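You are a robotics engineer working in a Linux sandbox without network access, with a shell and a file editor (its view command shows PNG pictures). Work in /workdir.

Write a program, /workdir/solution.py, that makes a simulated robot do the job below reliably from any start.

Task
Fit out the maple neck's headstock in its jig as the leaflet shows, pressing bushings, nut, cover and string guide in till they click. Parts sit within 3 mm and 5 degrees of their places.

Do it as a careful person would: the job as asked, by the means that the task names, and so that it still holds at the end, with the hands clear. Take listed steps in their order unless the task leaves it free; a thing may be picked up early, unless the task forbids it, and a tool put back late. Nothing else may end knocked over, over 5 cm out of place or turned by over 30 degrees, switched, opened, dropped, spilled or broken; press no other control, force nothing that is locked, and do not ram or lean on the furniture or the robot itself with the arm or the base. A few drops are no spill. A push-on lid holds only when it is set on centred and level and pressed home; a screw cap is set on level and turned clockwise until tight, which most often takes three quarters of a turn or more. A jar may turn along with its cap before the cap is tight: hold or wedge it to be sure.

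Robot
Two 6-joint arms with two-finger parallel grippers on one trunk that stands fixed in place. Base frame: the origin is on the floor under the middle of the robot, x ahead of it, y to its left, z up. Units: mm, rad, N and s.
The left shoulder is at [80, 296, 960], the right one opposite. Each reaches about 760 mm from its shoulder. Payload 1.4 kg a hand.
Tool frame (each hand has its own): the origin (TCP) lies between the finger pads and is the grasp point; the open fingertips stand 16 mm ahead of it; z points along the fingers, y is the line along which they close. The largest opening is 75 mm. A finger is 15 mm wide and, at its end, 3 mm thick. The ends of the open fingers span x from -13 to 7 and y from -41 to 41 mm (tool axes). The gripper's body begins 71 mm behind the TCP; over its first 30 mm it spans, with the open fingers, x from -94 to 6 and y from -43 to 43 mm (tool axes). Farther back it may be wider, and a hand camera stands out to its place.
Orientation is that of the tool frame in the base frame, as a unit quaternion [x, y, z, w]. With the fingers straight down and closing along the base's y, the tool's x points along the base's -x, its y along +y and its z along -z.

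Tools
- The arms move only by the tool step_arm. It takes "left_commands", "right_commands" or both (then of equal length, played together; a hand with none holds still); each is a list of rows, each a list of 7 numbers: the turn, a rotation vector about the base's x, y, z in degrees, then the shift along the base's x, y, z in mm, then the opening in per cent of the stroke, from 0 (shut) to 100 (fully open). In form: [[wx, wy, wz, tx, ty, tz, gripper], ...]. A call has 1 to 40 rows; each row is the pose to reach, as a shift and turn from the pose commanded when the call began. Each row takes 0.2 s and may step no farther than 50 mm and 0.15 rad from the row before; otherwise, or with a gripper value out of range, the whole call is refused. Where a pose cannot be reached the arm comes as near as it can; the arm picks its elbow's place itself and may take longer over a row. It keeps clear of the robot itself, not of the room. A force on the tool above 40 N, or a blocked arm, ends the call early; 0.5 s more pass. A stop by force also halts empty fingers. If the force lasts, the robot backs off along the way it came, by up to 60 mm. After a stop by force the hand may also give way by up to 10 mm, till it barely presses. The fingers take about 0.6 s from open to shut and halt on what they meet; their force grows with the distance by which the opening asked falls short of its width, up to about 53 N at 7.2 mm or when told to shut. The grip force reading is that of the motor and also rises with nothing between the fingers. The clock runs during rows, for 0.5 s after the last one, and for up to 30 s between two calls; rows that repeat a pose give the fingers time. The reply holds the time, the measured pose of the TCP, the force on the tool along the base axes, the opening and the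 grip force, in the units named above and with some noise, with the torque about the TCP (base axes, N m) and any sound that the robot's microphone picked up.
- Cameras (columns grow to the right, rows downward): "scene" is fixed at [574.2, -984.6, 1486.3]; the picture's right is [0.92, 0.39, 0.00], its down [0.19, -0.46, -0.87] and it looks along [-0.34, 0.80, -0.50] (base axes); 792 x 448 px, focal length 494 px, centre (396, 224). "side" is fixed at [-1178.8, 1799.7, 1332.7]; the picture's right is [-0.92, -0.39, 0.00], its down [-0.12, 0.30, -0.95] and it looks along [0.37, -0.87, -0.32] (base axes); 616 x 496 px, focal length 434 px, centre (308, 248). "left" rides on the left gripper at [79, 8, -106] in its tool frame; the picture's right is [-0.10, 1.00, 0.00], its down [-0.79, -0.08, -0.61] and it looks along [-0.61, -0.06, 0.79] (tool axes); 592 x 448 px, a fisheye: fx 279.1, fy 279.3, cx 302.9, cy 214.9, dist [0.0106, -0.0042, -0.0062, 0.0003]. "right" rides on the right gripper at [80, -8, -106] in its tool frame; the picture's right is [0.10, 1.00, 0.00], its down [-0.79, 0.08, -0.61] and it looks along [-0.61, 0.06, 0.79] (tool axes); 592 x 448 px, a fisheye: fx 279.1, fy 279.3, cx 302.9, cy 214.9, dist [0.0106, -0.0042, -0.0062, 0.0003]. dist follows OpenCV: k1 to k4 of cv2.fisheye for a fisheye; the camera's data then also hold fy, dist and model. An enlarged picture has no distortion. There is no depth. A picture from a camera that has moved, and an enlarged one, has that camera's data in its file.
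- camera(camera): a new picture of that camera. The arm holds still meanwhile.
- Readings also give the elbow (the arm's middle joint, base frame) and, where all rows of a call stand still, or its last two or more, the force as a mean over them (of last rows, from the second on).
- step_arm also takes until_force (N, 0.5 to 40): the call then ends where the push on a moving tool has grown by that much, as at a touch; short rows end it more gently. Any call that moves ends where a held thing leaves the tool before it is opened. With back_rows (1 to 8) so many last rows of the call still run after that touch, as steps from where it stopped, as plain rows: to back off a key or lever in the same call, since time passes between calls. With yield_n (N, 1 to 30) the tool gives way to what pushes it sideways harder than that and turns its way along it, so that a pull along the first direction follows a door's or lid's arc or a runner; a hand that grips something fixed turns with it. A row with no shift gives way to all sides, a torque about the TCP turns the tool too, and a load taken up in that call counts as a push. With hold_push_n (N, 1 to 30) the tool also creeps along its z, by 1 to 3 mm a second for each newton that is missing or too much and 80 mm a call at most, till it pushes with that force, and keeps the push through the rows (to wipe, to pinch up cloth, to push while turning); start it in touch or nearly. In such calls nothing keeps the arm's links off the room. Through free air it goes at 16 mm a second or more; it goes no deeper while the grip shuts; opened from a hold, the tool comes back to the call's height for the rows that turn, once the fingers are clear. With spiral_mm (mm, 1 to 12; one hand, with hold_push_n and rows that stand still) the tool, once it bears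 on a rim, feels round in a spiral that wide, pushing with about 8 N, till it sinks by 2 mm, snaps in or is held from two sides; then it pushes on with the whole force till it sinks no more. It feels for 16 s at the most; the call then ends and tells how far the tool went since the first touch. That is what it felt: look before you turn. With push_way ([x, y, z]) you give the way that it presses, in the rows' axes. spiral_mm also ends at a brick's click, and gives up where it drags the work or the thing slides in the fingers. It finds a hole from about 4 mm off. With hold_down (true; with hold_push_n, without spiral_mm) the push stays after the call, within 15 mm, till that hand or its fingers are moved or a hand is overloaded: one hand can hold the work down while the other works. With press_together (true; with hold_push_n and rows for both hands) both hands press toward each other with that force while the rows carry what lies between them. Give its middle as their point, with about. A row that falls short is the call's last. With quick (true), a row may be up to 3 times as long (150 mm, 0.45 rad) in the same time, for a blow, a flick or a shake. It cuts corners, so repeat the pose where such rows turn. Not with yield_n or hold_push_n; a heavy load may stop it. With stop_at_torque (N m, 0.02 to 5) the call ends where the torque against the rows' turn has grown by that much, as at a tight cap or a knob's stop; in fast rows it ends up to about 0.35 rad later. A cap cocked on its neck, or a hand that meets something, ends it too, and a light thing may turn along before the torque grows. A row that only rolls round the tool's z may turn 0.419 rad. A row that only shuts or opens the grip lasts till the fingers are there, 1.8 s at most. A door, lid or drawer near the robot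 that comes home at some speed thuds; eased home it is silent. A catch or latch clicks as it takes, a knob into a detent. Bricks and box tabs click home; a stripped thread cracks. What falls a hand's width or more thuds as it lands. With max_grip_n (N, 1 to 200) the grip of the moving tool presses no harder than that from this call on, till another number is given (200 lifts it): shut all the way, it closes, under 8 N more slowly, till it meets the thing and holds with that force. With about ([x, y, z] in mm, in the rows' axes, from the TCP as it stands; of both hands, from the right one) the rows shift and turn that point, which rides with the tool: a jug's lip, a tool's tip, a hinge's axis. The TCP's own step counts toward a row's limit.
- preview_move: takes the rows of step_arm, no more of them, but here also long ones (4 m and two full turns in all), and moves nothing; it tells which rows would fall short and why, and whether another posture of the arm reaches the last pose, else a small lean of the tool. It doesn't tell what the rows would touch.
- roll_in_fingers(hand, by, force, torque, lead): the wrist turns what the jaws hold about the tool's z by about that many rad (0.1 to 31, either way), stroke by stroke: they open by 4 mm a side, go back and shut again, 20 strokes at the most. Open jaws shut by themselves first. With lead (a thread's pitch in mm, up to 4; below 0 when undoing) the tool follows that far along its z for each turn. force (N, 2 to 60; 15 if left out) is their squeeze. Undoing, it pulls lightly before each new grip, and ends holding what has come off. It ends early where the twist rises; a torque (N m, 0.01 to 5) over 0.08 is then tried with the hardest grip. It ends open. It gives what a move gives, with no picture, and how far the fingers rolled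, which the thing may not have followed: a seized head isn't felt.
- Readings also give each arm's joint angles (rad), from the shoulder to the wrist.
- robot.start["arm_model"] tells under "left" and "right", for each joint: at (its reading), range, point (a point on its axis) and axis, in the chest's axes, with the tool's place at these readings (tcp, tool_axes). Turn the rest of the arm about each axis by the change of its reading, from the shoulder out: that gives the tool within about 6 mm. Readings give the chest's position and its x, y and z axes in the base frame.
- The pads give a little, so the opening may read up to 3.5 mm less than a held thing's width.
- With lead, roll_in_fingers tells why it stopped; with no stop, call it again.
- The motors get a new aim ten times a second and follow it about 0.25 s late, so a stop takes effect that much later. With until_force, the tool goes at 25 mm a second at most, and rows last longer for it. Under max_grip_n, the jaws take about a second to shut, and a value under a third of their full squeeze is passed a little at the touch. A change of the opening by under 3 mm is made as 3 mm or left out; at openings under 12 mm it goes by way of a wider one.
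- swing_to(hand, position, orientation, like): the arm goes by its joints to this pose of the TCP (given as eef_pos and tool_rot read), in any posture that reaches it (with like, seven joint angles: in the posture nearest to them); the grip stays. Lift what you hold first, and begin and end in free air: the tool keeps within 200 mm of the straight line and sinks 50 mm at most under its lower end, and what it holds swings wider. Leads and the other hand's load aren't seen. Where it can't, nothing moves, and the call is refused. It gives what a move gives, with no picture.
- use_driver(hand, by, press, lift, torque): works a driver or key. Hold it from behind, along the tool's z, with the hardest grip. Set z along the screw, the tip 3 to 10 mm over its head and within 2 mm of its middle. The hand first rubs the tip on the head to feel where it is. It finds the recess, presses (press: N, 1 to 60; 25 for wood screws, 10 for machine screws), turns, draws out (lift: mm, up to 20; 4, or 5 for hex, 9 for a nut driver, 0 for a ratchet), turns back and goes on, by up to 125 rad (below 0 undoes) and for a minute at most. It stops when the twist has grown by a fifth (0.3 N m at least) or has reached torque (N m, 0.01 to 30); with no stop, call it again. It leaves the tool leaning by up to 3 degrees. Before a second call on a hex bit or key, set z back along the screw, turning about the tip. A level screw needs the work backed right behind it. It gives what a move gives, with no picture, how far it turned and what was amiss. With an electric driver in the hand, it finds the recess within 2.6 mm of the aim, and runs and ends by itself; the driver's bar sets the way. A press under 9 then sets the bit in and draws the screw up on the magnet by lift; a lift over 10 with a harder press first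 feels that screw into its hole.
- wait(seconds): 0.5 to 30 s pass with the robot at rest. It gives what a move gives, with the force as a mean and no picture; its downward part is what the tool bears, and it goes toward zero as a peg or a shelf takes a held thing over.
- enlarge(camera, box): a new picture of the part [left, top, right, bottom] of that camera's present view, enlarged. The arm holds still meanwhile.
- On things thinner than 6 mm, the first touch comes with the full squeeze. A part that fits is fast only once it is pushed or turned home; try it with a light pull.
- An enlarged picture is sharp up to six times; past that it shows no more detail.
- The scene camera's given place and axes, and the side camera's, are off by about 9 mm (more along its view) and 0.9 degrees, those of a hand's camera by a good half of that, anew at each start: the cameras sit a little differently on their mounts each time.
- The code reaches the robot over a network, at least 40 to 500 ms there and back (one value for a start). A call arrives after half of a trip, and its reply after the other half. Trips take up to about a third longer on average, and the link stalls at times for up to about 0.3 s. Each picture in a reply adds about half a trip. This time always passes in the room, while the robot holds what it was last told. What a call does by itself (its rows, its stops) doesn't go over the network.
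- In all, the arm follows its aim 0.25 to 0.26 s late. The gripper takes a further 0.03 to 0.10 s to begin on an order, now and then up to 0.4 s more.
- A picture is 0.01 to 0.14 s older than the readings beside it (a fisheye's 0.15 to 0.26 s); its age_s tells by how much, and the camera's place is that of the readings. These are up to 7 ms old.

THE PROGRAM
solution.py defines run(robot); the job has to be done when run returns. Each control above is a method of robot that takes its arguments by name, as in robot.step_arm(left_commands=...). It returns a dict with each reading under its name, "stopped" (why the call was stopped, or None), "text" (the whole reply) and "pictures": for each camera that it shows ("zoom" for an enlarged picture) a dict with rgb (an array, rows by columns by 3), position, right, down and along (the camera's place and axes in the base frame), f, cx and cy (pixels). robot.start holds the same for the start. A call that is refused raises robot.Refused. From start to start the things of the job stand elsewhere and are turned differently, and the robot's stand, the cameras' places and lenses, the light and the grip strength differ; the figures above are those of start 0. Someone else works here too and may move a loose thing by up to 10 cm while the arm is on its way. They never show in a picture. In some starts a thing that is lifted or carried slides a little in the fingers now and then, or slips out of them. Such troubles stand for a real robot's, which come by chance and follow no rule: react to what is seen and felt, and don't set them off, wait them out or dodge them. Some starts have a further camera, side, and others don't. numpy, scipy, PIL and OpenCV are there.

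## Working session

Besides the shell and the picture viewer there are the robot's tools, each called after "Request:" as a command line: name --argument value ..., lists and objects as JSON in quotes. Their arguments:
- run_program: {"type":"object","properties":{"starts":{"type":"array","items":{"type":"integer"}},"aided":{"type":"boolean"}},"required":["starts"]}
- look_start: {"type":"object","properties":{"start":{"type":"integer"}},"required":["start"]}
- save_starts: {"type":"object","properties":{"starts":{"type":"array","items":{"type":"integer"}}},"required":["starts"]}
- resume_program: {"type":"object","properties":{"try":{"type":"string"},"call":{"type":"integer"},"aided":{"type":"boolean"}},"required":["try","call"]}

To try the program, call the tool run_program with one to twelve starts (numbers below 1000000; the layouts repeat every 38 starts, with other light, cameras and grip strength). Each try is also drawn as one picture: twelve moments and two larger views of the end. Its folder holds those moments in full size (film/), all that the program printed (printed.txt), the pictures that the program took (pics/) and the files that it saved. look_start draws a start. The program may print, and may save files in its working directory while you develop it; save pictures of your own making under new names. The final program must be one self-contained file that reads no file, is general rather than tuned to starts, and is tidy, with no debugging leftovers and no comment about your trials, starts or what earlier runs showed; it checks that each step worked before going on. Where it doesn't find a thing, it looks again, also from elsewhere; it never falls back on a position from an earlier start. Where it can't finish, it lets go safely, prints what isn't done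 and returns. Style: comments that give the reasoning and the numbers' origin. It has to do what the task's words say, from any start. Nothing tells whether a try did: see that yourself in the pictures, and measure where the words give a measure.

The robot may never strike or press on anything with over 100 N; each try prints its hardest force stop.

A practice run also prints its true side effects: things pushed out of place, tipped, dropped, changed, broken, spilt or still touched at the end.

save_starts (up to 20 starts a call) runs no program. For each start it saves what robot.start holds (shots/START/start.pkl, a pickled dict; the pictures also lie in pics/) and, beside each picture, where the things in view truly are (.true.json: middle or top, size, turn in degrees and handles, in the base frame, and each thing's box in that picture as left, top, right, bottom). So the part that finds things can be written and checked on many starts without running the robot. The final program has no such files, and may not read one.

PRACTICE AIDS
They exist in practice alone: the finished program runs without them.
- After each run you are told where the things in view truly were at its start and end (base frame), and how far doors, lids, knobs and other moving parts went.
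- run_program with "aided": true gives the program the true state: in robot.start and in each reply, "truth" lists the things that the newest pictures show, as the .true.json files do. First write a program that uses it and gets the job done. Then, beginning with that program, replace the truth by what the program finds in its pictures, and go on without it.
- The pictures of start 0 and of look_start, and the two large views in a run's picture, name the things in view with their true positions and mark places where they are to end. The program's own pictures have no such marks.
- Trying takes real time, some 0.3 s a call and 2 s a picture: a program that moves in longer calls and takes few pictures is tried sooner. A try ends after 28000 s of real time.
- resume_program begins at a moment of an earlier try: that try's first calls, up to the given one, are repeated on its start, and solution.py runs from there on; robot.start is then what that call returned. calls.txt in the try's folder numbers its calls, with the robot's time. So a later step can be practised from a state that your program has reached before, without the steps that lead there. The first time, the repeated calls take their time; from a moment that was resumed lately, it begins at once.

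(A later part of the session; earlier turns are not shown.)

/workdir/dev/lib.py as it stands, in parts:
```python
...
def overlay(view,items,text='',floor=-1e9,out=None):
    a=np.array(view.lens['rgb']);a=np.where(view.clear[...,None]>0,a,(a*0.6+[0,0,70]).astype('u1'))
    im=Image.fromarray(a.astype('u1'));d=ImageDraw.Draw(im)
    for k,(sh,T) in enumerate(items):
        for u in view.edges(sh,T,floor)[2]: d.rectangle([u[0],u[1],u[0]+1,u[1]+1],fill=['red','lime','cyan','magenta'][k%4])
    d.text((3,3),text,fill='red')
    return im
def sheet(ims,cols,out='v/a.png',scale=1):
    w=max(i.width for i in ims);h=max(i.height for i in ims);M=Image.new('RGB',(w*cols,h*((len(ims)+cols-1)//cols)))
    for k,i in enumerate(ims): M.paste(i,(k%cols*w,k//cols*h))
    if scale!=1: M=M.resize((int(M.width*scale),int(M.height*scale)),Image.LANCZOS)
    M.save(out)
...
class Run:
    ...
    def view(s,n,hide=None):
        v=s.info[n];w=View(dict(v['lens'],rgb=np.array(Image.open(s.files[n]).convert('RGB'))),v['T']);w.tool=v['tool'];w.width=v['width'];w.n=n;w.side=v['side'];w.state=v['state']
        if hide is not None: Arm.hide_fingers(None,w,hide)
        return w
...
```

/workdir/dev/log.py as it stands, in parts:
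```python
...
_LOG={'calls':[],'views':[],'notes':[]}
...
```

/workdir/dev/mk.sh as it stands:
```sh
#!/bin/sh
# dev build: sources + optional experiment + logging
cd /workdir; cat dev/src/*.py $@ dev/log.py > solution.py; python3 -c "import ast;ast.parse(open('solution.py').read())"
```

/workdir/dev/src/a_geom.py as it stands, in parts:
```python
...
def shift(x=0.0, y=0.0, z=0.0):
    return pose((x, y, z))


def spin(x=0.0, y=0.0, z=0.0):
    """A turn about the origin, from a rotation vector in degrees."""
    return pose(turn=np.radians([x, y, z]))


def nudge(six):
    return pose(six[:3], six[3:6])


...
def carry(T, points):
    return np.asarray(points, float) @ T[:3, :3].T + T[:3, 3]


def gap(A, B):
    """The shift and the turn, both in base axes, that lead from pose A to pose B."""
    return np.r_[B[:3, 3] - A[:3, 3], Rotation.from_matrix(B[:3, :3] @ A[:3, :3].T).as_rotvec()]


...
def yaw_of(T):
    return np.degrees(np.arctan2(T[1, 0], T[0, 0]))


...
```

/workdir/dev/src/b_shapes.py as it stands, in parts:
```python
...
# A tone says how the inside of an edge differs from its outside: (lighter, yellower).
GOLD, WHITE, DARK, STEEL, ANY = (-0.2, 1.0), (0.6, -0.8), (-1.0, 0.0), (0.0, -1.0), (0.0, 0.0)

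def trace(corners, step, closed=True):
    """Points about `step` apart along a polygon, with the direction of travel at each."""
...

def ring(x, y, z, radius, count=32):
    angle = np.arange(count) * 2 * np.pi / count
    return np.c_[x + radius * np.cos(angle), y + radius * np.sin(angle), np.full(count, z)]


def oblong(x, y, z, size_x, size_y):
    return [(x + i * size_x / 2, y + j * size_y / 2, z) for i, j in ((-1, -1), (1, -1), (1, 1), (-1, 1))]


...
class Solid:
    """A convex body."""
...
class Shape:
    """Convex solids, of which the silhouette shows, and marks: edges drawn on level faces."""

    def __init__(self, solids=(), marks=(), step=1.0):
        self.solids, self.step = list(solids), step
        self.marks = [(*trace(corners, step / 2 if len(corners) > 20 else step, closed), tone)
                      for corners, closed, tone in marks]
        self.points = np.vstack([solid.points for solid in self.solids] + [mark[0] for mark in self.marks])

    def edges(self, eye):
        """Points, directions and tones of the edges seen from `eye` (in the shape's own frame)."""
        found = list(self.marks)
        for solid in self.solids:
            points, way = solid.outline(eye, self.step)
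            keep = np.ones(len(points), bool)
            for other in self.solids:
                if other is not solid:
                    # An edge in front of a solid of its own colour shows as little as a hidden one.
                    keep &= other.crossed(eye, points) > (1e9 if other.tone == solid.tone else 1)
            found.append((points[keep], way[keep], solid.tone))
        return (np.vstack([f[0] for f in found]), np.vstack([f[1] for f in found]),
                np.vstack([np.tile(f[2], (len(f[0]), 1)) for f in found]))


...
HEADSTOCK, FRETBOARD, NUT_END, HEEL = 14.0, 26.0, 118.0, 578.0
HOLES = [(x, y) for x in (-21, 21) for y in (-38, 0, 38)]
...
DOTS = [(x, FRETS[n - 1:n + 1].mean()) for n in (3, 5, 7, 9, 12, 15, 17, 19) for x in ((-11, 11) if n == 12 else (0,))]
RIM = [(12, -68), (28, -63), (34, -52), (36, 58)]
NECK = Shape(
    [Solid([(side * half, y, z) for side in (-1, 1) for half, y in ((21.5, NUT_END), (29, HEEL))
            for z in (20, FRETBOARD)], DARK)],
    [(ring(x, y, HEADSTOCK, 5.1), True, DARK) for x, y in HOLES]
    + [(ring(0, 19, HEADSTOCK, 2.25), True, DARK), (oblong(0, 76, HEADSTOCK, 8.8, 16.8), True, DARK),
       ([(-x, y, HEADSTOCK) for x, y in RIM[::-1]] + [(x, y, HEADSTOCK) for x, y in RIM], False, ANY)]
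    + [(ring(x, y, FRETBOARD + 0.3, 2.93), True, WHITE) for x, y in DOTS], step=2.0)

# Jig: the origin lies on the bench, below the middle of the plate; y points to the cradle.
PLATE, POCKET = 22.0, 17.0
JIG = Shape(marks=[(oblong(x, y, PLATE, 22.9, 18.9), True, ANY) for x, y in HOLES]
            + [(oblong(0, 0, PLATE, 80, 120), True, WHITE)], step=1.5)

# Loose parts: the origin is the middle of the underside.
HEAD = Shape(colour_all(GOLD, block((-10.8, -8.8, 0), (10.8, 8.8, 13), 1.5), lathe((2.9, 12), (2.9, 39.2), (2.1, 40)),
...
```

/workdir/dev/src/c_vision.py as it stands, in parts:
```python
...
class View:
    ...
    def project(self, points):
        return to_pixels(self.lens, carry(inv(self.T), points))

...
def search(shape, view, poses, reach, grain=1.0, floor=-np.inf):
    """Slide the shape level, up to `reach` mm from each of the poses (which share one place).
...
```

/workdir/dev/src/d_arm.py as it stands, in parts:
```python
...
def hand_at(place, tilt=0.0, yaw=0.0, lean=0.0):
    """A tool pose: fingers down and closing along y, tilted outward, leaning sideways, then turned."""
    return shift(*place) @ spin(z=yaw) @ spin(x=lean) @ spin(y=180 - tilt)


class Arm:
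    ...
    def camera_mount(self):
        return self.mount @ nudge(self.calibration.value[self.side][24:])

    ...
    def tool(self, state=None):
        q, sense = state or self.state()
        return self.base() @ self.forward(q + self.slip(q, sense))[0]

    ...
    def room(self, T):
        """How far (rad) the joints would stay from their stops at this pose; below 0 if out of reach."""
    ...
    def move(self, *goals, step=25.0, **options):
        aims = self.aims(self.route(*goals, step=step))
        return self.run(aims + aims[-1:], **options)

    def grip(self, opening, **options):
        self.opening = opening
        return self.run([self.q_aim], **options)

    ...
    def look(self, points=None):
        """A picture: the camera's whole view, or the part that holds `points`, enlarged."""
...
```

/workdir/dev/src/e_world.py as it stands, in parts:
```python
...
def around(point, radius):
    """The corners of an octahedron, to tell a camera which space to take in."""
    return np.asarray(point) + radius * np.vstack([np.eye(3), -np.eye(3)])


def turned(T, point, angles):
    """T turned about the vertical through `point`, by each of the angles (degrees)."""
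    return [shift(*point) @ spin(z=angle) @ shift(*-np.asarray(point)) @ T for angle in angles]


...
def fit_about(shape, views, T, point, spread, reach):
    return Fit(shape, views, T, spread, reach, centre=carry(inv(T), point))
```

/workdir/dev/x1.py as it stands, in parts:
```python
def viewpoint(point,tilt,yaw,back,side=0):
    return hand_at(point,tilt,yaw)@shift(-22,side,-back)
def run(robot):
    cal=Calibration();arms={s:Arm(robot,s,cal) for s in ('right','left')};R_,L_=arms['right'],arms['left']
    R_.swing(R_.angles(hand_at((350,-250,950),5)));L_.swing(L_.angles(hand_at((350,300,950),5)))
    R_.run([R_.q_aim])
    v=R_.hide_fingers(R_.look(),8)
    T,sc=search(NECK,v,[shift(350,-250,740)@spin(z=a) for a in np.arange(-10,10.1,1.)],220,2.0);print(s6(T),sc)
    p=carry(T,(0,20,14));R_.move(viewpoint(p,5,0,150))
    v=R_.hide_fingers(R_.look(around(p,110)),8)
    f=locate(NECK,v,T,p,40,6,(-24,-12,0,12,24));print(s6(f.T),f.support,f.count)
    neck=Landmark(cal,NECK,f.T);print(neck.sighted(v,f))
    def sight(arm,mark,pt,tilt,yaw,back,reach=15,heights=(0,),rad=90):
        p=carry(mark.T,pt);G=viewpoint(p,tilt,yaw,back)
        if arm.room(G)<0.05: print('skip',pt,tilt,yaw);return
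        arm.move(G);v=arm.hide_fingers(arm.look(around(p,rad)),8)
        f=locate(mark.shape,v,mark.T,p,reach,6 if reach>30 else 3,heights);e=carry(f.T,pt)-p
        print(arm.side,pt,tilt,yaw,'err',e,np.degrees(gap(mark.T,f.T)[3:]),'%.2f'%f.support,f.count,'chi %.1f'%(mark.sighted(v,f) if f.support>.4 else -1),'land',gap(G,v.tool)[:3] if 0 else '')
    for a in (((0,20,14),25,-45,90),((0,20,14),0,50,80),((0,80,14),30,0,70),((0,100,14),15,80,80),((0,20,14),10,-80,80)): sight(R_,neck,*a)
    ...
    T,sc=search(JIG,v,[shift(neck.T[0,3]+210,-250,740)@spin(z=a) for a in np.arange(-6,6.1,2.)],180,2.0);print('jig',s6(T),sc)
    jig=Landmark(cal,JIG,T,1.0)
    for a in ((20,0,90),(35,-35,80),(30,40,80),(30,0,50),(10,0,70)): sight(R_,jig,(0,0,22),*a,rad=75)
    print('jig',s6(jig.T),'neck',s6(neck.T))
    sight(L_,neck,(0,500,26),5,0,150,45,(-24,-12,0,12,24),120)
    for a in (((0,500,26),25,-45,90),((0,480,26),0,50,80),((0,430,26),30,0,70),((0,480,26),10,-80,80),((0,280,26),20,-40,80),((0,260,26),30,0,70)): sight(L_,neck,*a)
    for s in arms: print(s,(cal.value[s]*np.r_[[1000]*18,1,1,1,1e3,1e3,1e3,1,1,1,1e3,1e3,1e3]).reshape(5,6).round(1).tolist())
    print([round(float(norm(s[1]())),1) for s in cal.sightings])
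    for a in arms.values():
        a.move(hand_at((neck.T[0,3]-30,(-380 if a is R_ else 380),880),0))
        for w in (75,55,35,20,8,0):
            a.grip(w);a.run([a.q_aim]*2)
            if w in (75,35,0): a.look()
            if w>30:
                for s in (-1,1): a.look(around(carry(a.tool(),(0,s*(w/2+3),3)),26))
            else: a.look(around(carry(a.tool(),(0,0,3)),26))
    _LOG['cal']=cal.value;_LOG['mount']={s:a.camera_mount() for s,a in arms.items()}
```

View /workdir/v/a.png

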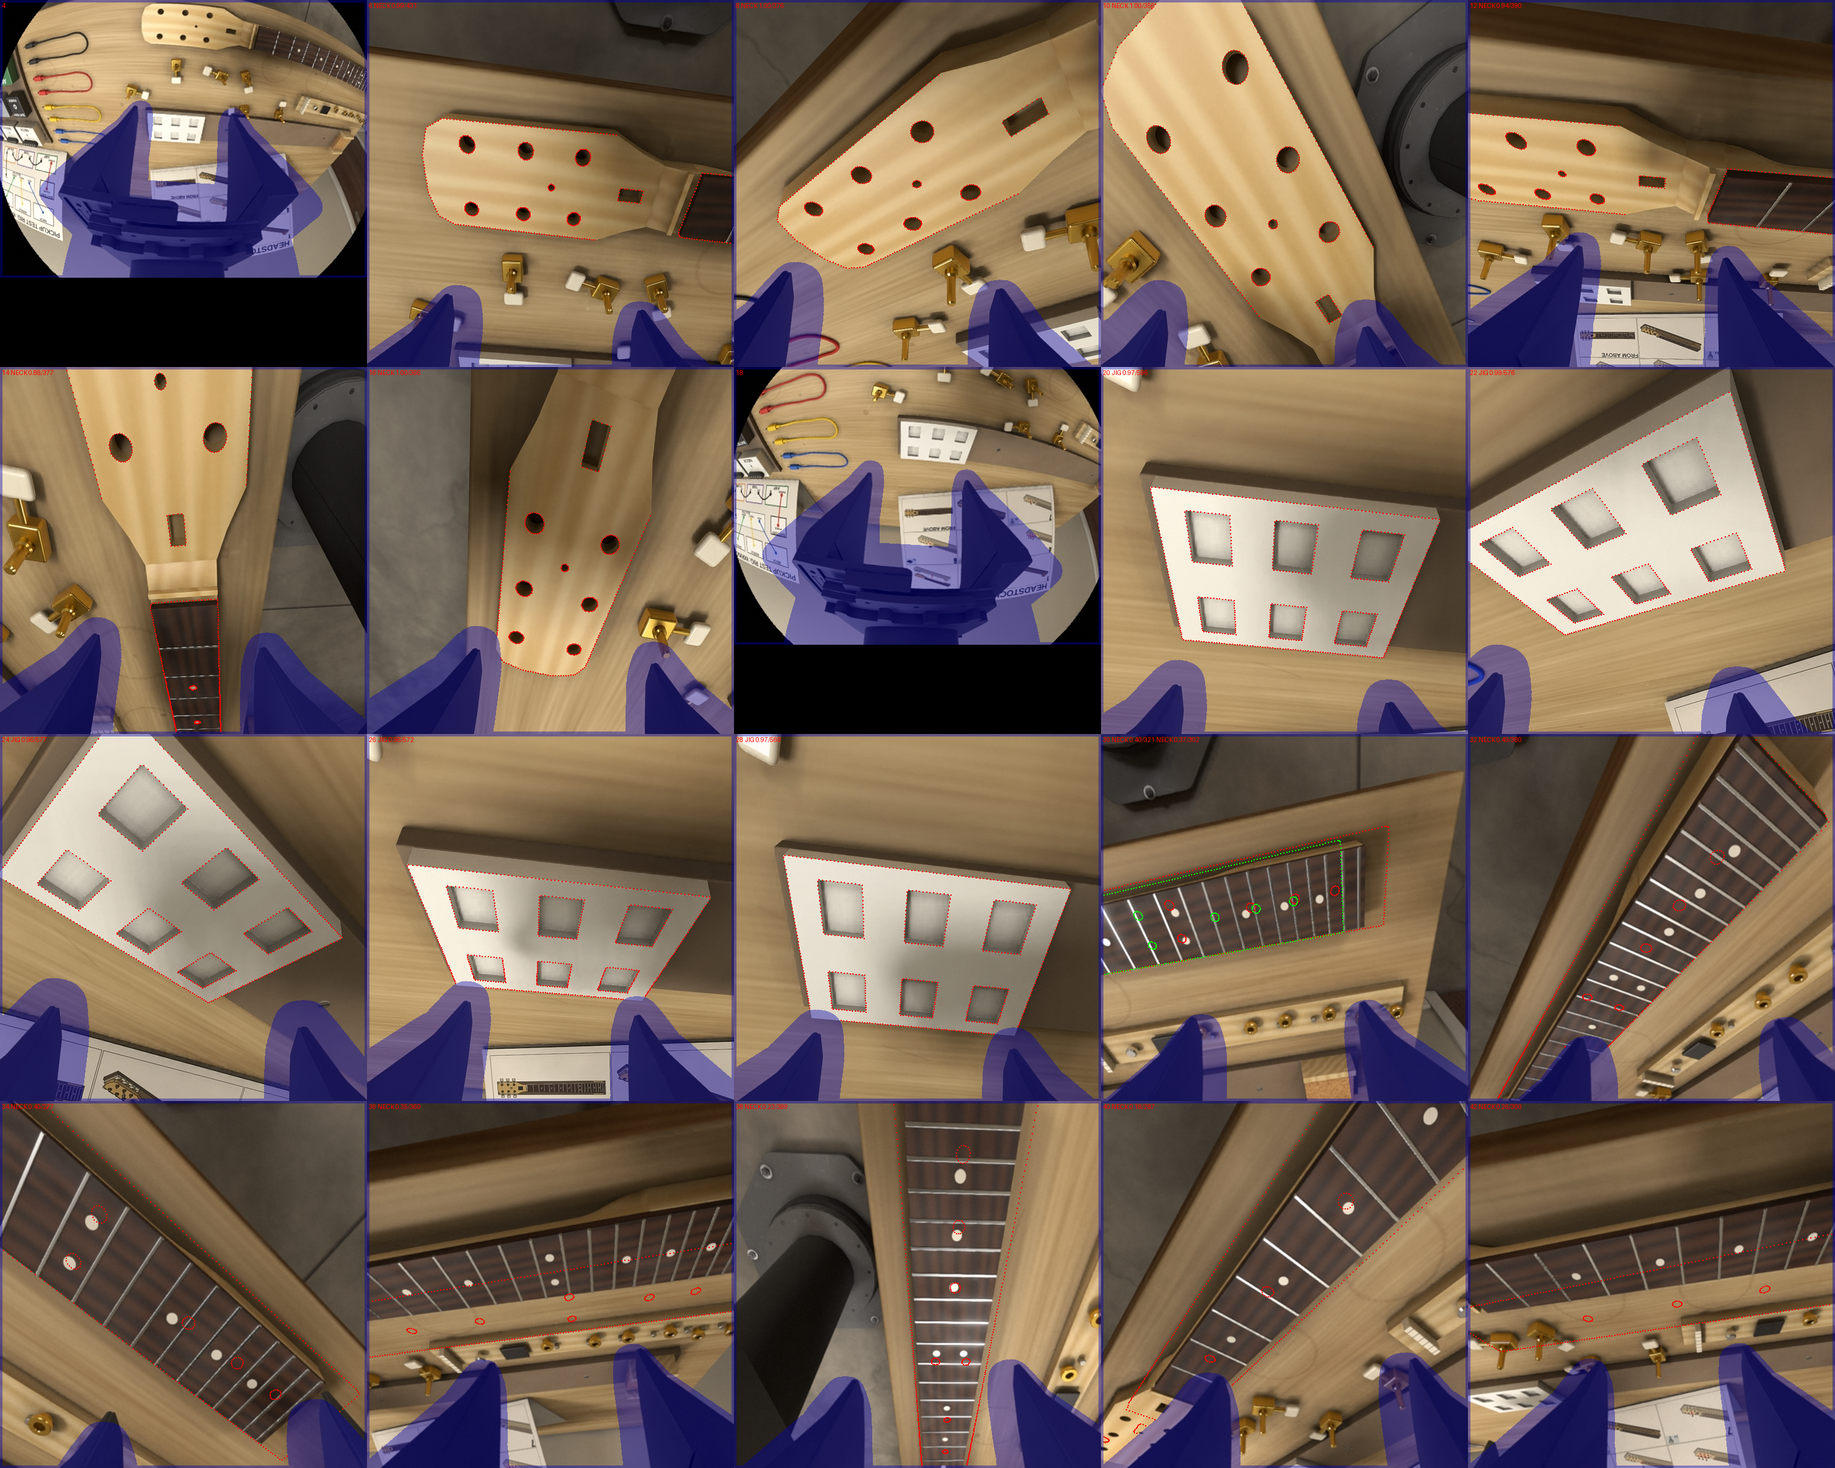

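```bash
cd /workdir; cat > dev/t.py <<'E'
exec(open('dev/lib.py').read())
r=Run(13);v=r.view(31 if 31 in r.info else 30,8);print(v.n)
T=shift(312.29,-252,740)@spin(z=.77);p=carry(T,(0,500,26))
for h in (-24,-18,-12,-6,0,6,12,18,24):
  for g in (1.5,):
    t0=time.time()
    G,sc=search(NECK,v,turned(shift(z=h)@T,p,np.arange(-9,9.1,1.5)),60,g)
    f=fit_about(NECK,[v],G,p,(10,10,10,.06,.06,.06),3.5)
    print(h,g,'%.2f'%sc,carry(G,(0,500,26))-p,yaw_of(G).round(1),'%.2f'%f.support,carry(f.T,(0,500,26))-p,np.degrees(gap(T,f.T)[3:]),'%.2f'%(time.time()-t0))
E
python3 dev/t.py
```

```text
30
-24 1.5 0.47 [-15.    7.5 -24. ] 3.8 0.17 [-14.93   5.44 -24.29] [1.38 1.92 3.92] 0.15
-18 1.5 0.47 [-15.    7.5 -18. ] 6.8 0.08 [-15.18   8.17 -16.38] [-0.46 -1.13  5.79] 0.15
-12 1.5 0.46 [-16.5  -7.5 -12. ] 8.3 0.09 [-16.25  -9.4  -10.28] [-0.05 -0.4   7.32] 0.15
-6 1.5 0.48 [-19.5  -7.5  -6. ] 8.3 0.08 [-18.12  -8.56  -5.74] [ 1.12 -0.54  7.64] 0.15
0 1.5 0.49 [-15.  -22.5   0. ] 5.3 0.22 [-15.39 -20.33   2.75] [-2.43  1.6   3.61] 0.13
6 1.5 0.54 [-13.5 -22.5   6. ] 5.3 0.26 [-15.31 -22.8   10.4 ] [1.71 0.24 3.36] 0.14
12 1.5 0.59 [-13.5 -34.5  12. ] 5.3 0.36 [-13.43 -33.12  17.  ] [-2.96  0.04  3.35] 0.14
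18 1.5 0.67 [-15.  -34.5  18. ] 5.3 0.47 [-16.49 -33.86  23.37] [-4.19 -2.44  2.95] 0.14
24 1.5 0.64 [-16.5 -15.   24. ] 5.3 0.33 [-17.93 -14.98  24.25] [-3.16 -0.3   3.31] 0.14
```

```bash
cd /workdir; cat > dev/t.py <<'E'
exec(open('dev/lib.py').read())
r=Run(13);v=r.view(30,8)
T=shift(312.29,-252,740)@spin(z=.77);p=carry(T,(0,500,26))
px=np.array([(1175,546),(1185,573),(1246,547),(1284,539),(1319,532),(1106,576)])
px=(px-[1101,367])/0.62
P=np.array([(*DOTS[k],26.3) for k in (4,5,6,7,8,3)])
s=least_squares(lambda x:(v.project(carry(T@shift(0,500,26)@nudge(x)@shift(0,-500,-26),P))-px).ravel().tolist()+list(x*[.01,.01,.01,5,5,5]),np.zeros(6));print(s.x,s.fun)
G=T@shift(0,500,26)@nudge(s.x)@shift(0,-500,-26)
f=fit_about(NECK,[v],G,p,(10,10,10,.06,.06,.06),3.5);print('%.2f'%f.support,carry(f.T,(0,500,26))-p,np.degrees(gap(T,f.T)[3:]))
print(search(NECK,v,[f.T],3,1.5)[1],search(NECK,v,[f.T],3,1)[1])
sheet([overlay(v,[(NECK,f.T)])],1,scale=1.5)
E
python3 dev/t.py
```

```text
[ -7.5  -13.08  -2.48  -0.06   0.05   0.06] [-0.44  0.06  1.56  0.92 -0.65 -0.14  0.1   0.05 -0.1  -0.19 -0.4  -0.68 -0.07 -0.13 -0.02 -0.3   0.23  0.29]
0.78 [ -7.54 -13.02  -1.75] [-2.79 -0.14  3.46]
0.43437788 0.5282457
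```

View /workdir/v/a.png

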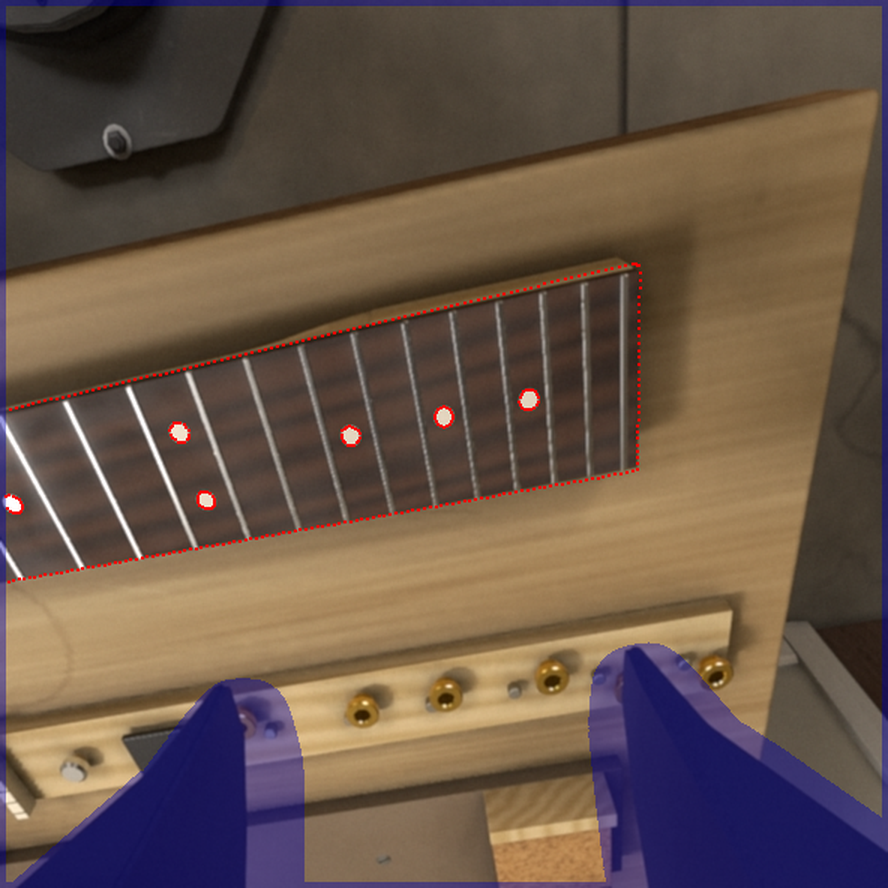

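```bash
cd /workdir; python3 - <<'E'
p='dev/src/b_shapes.py';s=open(p).read()
s=s.replace('''GOLD, WHITE, DARK, STEEL, ANY = (-0.2, 1.0), (0.6, -0.8), (-1.0, 0.0), (0.0, -1.0), (0.0, 0.0)''',
'''GOLD, WHITE, STEEL, BLACK = (-0.2, 1.0), (0.6, -0.8), (0.0, -1.0), (-0.8, -0.6)
LIGHTER, DARKER, ANY = (1.0, 0.0), (-1.0, 0.0), (0.0, 0.0)''')
s=s.replace('''def ring(''','''def mark(corners, tone, step=1.0, closed=True):
    """An edge drawn on a level face, running anticlockwise as seen from above."""
    return *trace(corners, step, closed), tone


def ring(''',1)
s=s.replace('''    """Convex solids, of which the silhouette shows, and marks: edges drawn on level faces."""''','''    """Convex solids, of which the silhouette shows (a point every `step` mm), and marks."""''')
s=s.replace('''        self.solids, self.step = list(solids), step
        self.marks = [(*trace(corners, step / 2 if len(corners) > 20 else step, closed), tone)
                      for corners, closed, tone in marks]
        self.points = np.vstack([solid.points for solid in self.solids] + [mark[0] for mark in self.marks])''','''        self.solids, self.marks, self.step = list(solids), list(marks), step
        self.points = np.vstack([solid.points for solid in self.solids] + [edge[0] for edge in self.marks])''')
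a=s.index('NECK = Shape(');b=s.index('# Loose parts')
s=s[:a]+'''NECK = Shape(
    [Solid([(side * half, y, z) for side in (-1, 1) for half, y in ((21.5, NUT_END), (29, HEEL))
            for z in (20, FRETBOARD)], BLACK)],
    [mark(ring(x, y, HEADSTOCK, 5.1), DARKER) for x, y in HOLES]
    + [mark(ring(0, 19, HEADSTOCK, 2.25), DARKER), mark(oblong(0, 76, HEADSTOCK, 8.8, 16.8), DARKER),
       mark([(x, y, HEADSTOCK) for x, y in [(-x, y) for x, y in RIM[::-1]] + RIM], ANY, 3.0, closed=False)]
    + [mark(ring(x, y, FRETBOARD + 0.3, 2.93), LIGHTER, 0.7) for x, y in DOTS], step=5.0)

# Jig: the origin lies on the bench, below the middle of the plate; y points to the cradle.
PLATE, POCKET = 21.5, 16.5
JIG = Shape(marks=[mark(oblong(x, y, PLATE, 22.9, 18.9), ANY, 1.5) for x, y in HOLES]
            + [mark(oblong(0, 0, PLATE, 80, 120), WHITE, 2.0)])

'''+s[b:]
open(p,'w').write(s)
E
cat > dev/t.py <<'E'
exec(open('dev/lib.py').read())
r=Run(13)
T=shift(312.29,-252,740)@spin(z=.77)
for n,y in ((30,500),(32,500),(34,480),(36,430),(38,480),(40,280),(42,260)):
  v=r.view(n,8);p=carry(T,(0,y,26))
  for h in (-24,-16,-8,0,8,16,24):
    G,sc=search(NECK,v,turned(shift(z=h)@T,p,np.arange(-9,9.1,1.5)),60,1.5)
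    f=fit_about(NECK,[v],G,p,(10,10,10,.06,.06,.06),3.5)
    print(n,h,'%.2f'%sc,carry(G,(0,y,26))-p,yaw_of(G).round(1),'%.2f'%f.support,carry(f.T,(0,y,26))-p,np.degrees(gap(T,f.T)[3:]))
E
python3 dev/t.py
```

```text
30 -24 0.51 [  3.    7.5 -24. ] 6.8 0.08 [  2.91   6.68 -26.29] [ 0.58 -0.65  6.97]
30 -16 0.46 [ -3.  -16.5 -16. ] 5.3 0.40 [ -4.59 -16.05 -11.71] [-5.13 -3.55  2.96]
30 -8 0.55 [ -6. -15.  -8.] 5.3 0.89 [ -7.55 -13.02  -1.73] [-2.78 -0.13  3.45]
30 0 0.79 [ -7.5 -13.5   0. ] 5.3 0.89 [ -7.55 -13.02  -1.73] [-2.78 -0.13  3.45]
30 8 0.72 [-10.5 -12.    8. ] 3.8 0.89 [ -7.55 -13.02  -1.73] [-2.78 -0.13  3.45]
30 16 0.56 [-10.5  -9.   16. ] 2.3 0.89 [ -7.55 -13.02  -1.73] [-2.78 -0.14  3.45]
30 24 0.54 [-16.5 -15.   24. ] 3.8 0.25 [-15.72 -15.31  23.28] [-2.19  1.58  2.22]
32 -24 0.62 [-18.  39. -24.] 3.8 0.51 [-18.53  40.89 -23.08] [1.15 3.66 3.06]
32 -16 0.57 [-24.   -7.5 -16. ] 3.8 0.30 [-24.78  -6.9  -11.57] [1.76 2.48 3.34]
32 -8 0.64 [-27. -18.  -8.] 3.8 0.35 [-29.76 -16.24  -3.37] [1.34 2.88 2.98]
32 0 0.61 [-33. -27.   0.] 3.8 0.29 [-34.66 -25.03   4.42] [1.24 2.64 2.95]
32 8 0.56 [-34.5 -34.5   8. ] 3.8 0.34 [-30.55 -38.76   2.12] [-1.59  4.52  2.27]
32 16 0.55 [-45.  42.  16.] 5.3 0.17 [-44.19  41.78  15.56] [0.82 2.52 4.03]
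32 24 0.48 [-49.5  36.   24. ] 6.8 0.15 [-51.74  35.9   27.37] [ 3.21 -0.08  6.93]
34 -24 0.84 [-15.  -3. -24.] 3.8 0.88 [-14.89  -2.98 -26.2 ] [1.08 2.   3.27]
34 -16 0.64 [-18.  -3. -16.] 2.3 0.88 [-14.89  -2.98 -26.2 ] [1.08 2.   3.27]
34 -8 0.55 [-21.  -28.5  -8. ] 5.3 0.28 [-24.08 -27.88  -1.75] [-4.26 -1.22  1.66]
34 0 0.59 [-24.  -9.   0.] 2.3 0.26 [-20.52  -8.86  -8.2 ] [3.98 2.68 3.03]
34 8 0.58 [-24. -39.   8.] 2.3 0.25 [-23.57 -41.42  11.  ] [3.85 1.96 3.21]
34 16 0.55 [-30.  36.  16.] -0.7 0.14 [-29.72  38.29  13.8 ] [-1.44 -0.35 -1.01]
34 24 0.52 [-27.  -43.5  24. ] 3.8 0.13 [-24.89 -41.69  17.14] [0.31 1.25 2.84]
36 -24 0.51 [-16.5  31.5 -24. ] 3.8 0.43 [-12.47  33.8  -30.42] [-0.04  0.65  2.27]
36 -16 0.55 [-30.  -22.5 -16. ] 6.8 0.16 [-32.27 -21.01 -15.26] [-2.18 -1.3   3.34]
36 -8 0.57 [-36. -39.  -8.] 3.8 0.30 [-37.4  -39.79  -6.94] [ 1.55 -4.13  3.79]
36 0 0.60 [-43.5  28.5   0. ] 3.8 0.29 [-45.12  26.44   1.51] [0.73 3.5  3.21]
36 8 0.52 [-49.5  15.    8. ] 2.3 0.14 [-50.61  16.39   7.96] [0.2  1.87 1.28]
36 16 0.47 [-60.   49.5  16. ] 2.3 0.43 [-61.04  47.53  16.84] [0.66 6.04 3.23]
36 24 0.45 [  7.5 -40.5  24. ] 2.3 0.23 [ 10.62 -42.73  22.35] [-0.79 -1.34  1.63]
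38 -24 0.77 [ -6.   9. -24.] 3.8 0.77 [ -5.03   5.59 -29.65] [ 0.08 -0.55  2.86]
38 -16 0.58 [ -6.  -13.5 -16. ] 3.8 0.27 [ -5.83 -15.19 -18.36] [-0.77  4.86  2.66]
38 -8 0.54 [-9.  43.5 -8. ] 3.8 0.37 [ -8.28  39.25 -17.59] [-2.71  5.58  2.08]
38 0 0.53 [-10.5  34.5   0. ] 3.8 0.16 [-8.89 33.65 -5.17] [-1.93 -0.39  2.95]
38 8 0.61 [-7.5 52.5  8. ] 2.3 0.17 [-8.7  55.14 15.58] [2.16 0.5  2.03]
38 16 0.57 [ -3. -39.  16.] 2.3 0.17 [ -2.21 -39.67  16.59] [2.55 1.54 2.25]
38 24 0.57 [-7.5 34.5 24. ] 3.8 0.19 [-6.58 32.04 22.43] [0.63 0.19 2.85]
40 -24 0.48 [-15.  21. -24.] 2.3 0.42 [-17.39  22.81 -18.9 ] [1.3  5.51 2.76]
40 -16 0.58 [-19.5 -42.  -16. ] 2.3 0.46 [-18.25 -38.79 -14.34] [-0.67 11.88  1.85]
40 -8 0.58 [-24.  -37.5  -8. ] 2.3 0.22 [-23.87 -38.36  -9.69] [-0.67  1.57  1.82]
40 0 0.55 [-30.  24.   0.] -0.7 0.11 [-32.9   27.74   7.97] [ 2.09  2.34 -0.59]
40 8 0.54 [-36.    4.5   8. ] 0.8 0.14 [-33.69   3.74   7.32] [-0.54  3.5  -0.83]
40 16 0.46 [-36.  48.  16.] -0.7 0.11 [-38.44  47.02  21.39] [ 1.08  1.32 -0.84]
40 24 0.41 [-37.5  58.5  24. ] -0.7 0.07 [-37.49  54.96  23.67] [ 0.37  1.31 -1.62]
42 -24 0.62 [-27.  -34.5 -24. ] 3.8 0.33 [-28.74 -32.72 -22.99] [-0.45 -3.06  2.12]
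42 -16 0.64 [-30. -48. -16.] 3.8 0.56 [-25.75 -47.65 -19.92] [0.01 9.22 2.81]
42 -8 0.58 [-42.   19.5  -8. ] 3.8 0.53 [-38.15  17.37  -9.74] [-0.03 10.18  2.79]
42 0 0.53 [-48.  -16.5   0. ] 0.8 0.15 [-47.62 -16.53  -1.12] [0.11 1.16 0.16]
42 8 0.50 [-55.5 -46.5   8. ] -2.2 0.16 [-54.2  -46.97   6.09] [-0.72  1.03 -4.38]
42 16 0.43 [ 4.5 55.5 16. ] 2.3 0.23 [ 9.32 57.24 13.37] [-2.71 -1.37 -2.78]
42 24 0.43 [  0. -18.  24.] 5.3 0.33 [ -3.59 -17.82  25.99] [1.07 3.27 5.53]
```

```bash
cd /workdir; python3 - <<'E'
exec(open('dev/lib.py').read())
r=Run(13);ns=[n for n in r.info if 43<=n<=66];print([(n,r.info[n]['width']) for n in ns])
ims=[]
for n in ns:
    a=np.array(Image.open(r.files[n]).convert('RGB')).astype('f4');im=Image.fromarray((255*(a/255)**.55).astype('u1'));ImageDraw.Draw(im).text((3,3),str(n),fill='red');ims.append(im)
sheet(ims,4,scale=.78)
E
```

```text
[(46, 75.1), (47, 75.1), (48, 75.1), (51, 55.1), (52, 55.1), (55, 35.1), (56, 35.1), (57, 35.1), (60, 20.0), (63, 8.1), (66, 0.0)]
```

View /workdir/v/a.png

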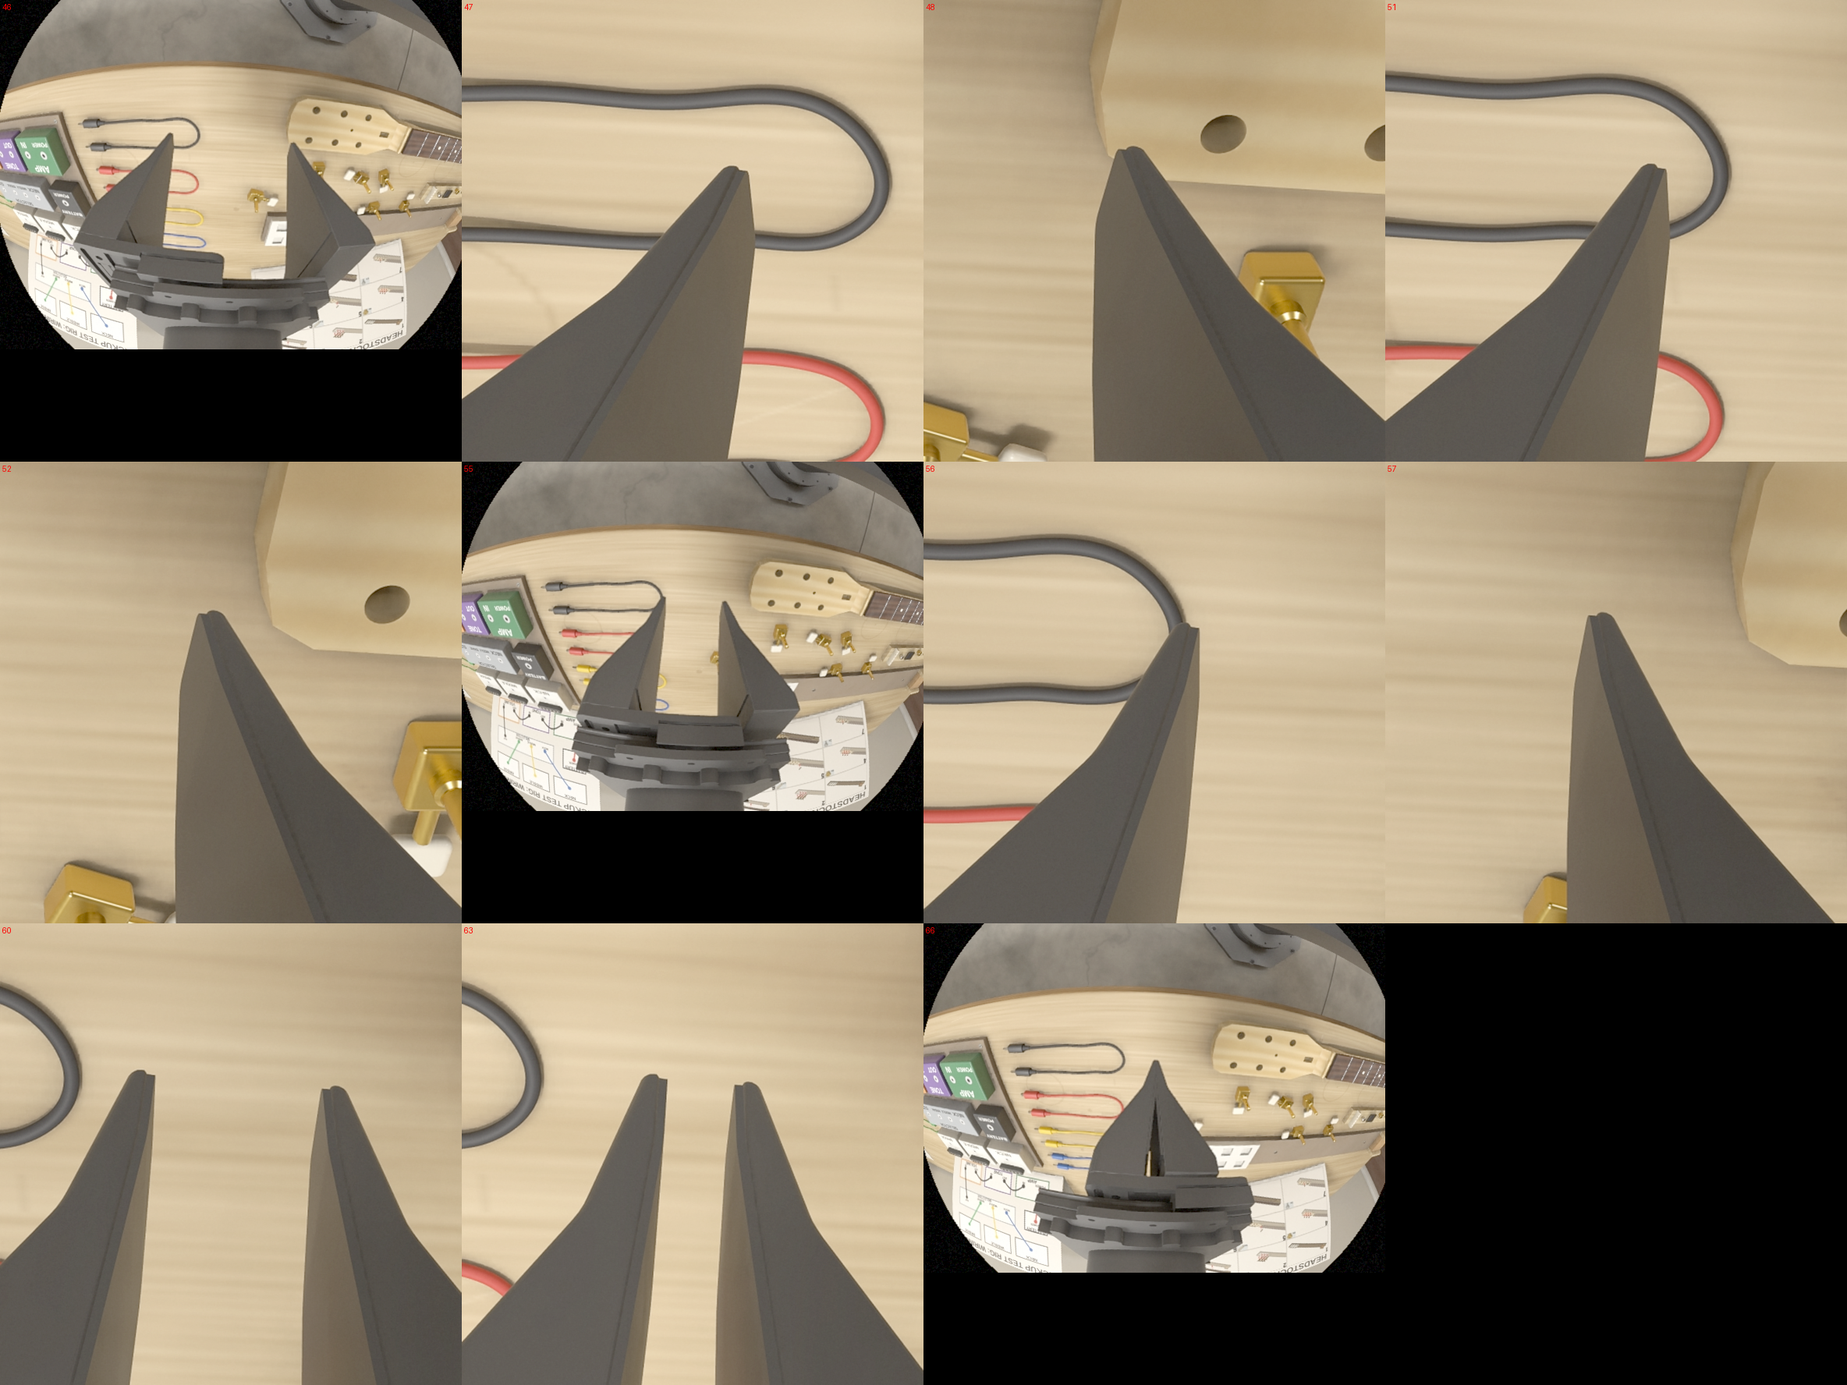

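```bash
cd /workdir; python3 - <<'E'
s=open('dev/x1.py').read()
s=s.replace("(-24,-12,0,12,24)","(-24,-16,-8,0,8,16,24)").replace("f.support>.4","f.support>.68").replace("6 if reach>30","9 if reach>30")
a=s.index("    for a in arms.values():")
s=s[:a]+'''    def shots(arm,p,rad,views):
        for t,y,b in views:
            G=viewpoint(p,t,y,b)
            if arm.room(G)<0.05: continue
            H=arm.tool();H[2,3]=max(H[2,3],860);G2=G.copy();G2[2,3]=max(G2[2,3],860)
            arm.move(H,G2,G);v=arm.look(around(p,rad));_LOG.setdefault('shots',[]).append((v.n,p))
    for a in arms.values():
        a.move(hand_at((neck.T[0,3]+30,(-380 if a is R_ else 380),900),0))
        for w in (75,40,8):
            a.grip(w);a.run([a.q_aim]*2)
            if w>30:
                for s in (-1,1): a.look(around(carry(a.tool(),(0,s*(w/2+3),-3)),32))
            else: a.look(around(carry(a.tool(),(0,0,-3)),32))
        a.grip(75)
    tr={t['name']:np.array(t['centre'],float) for t in robot.start['truth']}
    vs=[(0,0,70),(35,0,60),(30,50,60),(30,-50,60),(10,90,70)]
    shots(L_,(tr['white string nut']+tr['silver string guide'])/2,40,vs)
    shots(L_,tr['truss rod cover']+[0,20,0],42,vs)
    shots(L_,tr['truss rod cover']+[0,110,0],40,vs[:4])
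    shots(L_,carry(jig.T,(0,538,35)),60,[(15,0,90),(30,0,70),(30,50,80),(30,-50,80)])
    L_.move(hand_at((350,380,900),0))
    shots(R_,carry(neck.T,(0,112,24)),35,[(0,0,60),(30,0,60),(30,50,60),(30,-50,60),(0,90,60),(0,-80,60)])
    _LOG['cal']=cal.value;_LOG['mount']={s:a.camera_mount() for s,a in arms.items()};_LOG['neck']=neck.T;_LOG['jig']=jig.T
'''
open('dev/x1.py','w').write(s)
E
dev/mk.sh dev/x1.py
```

```text
(no output)
```

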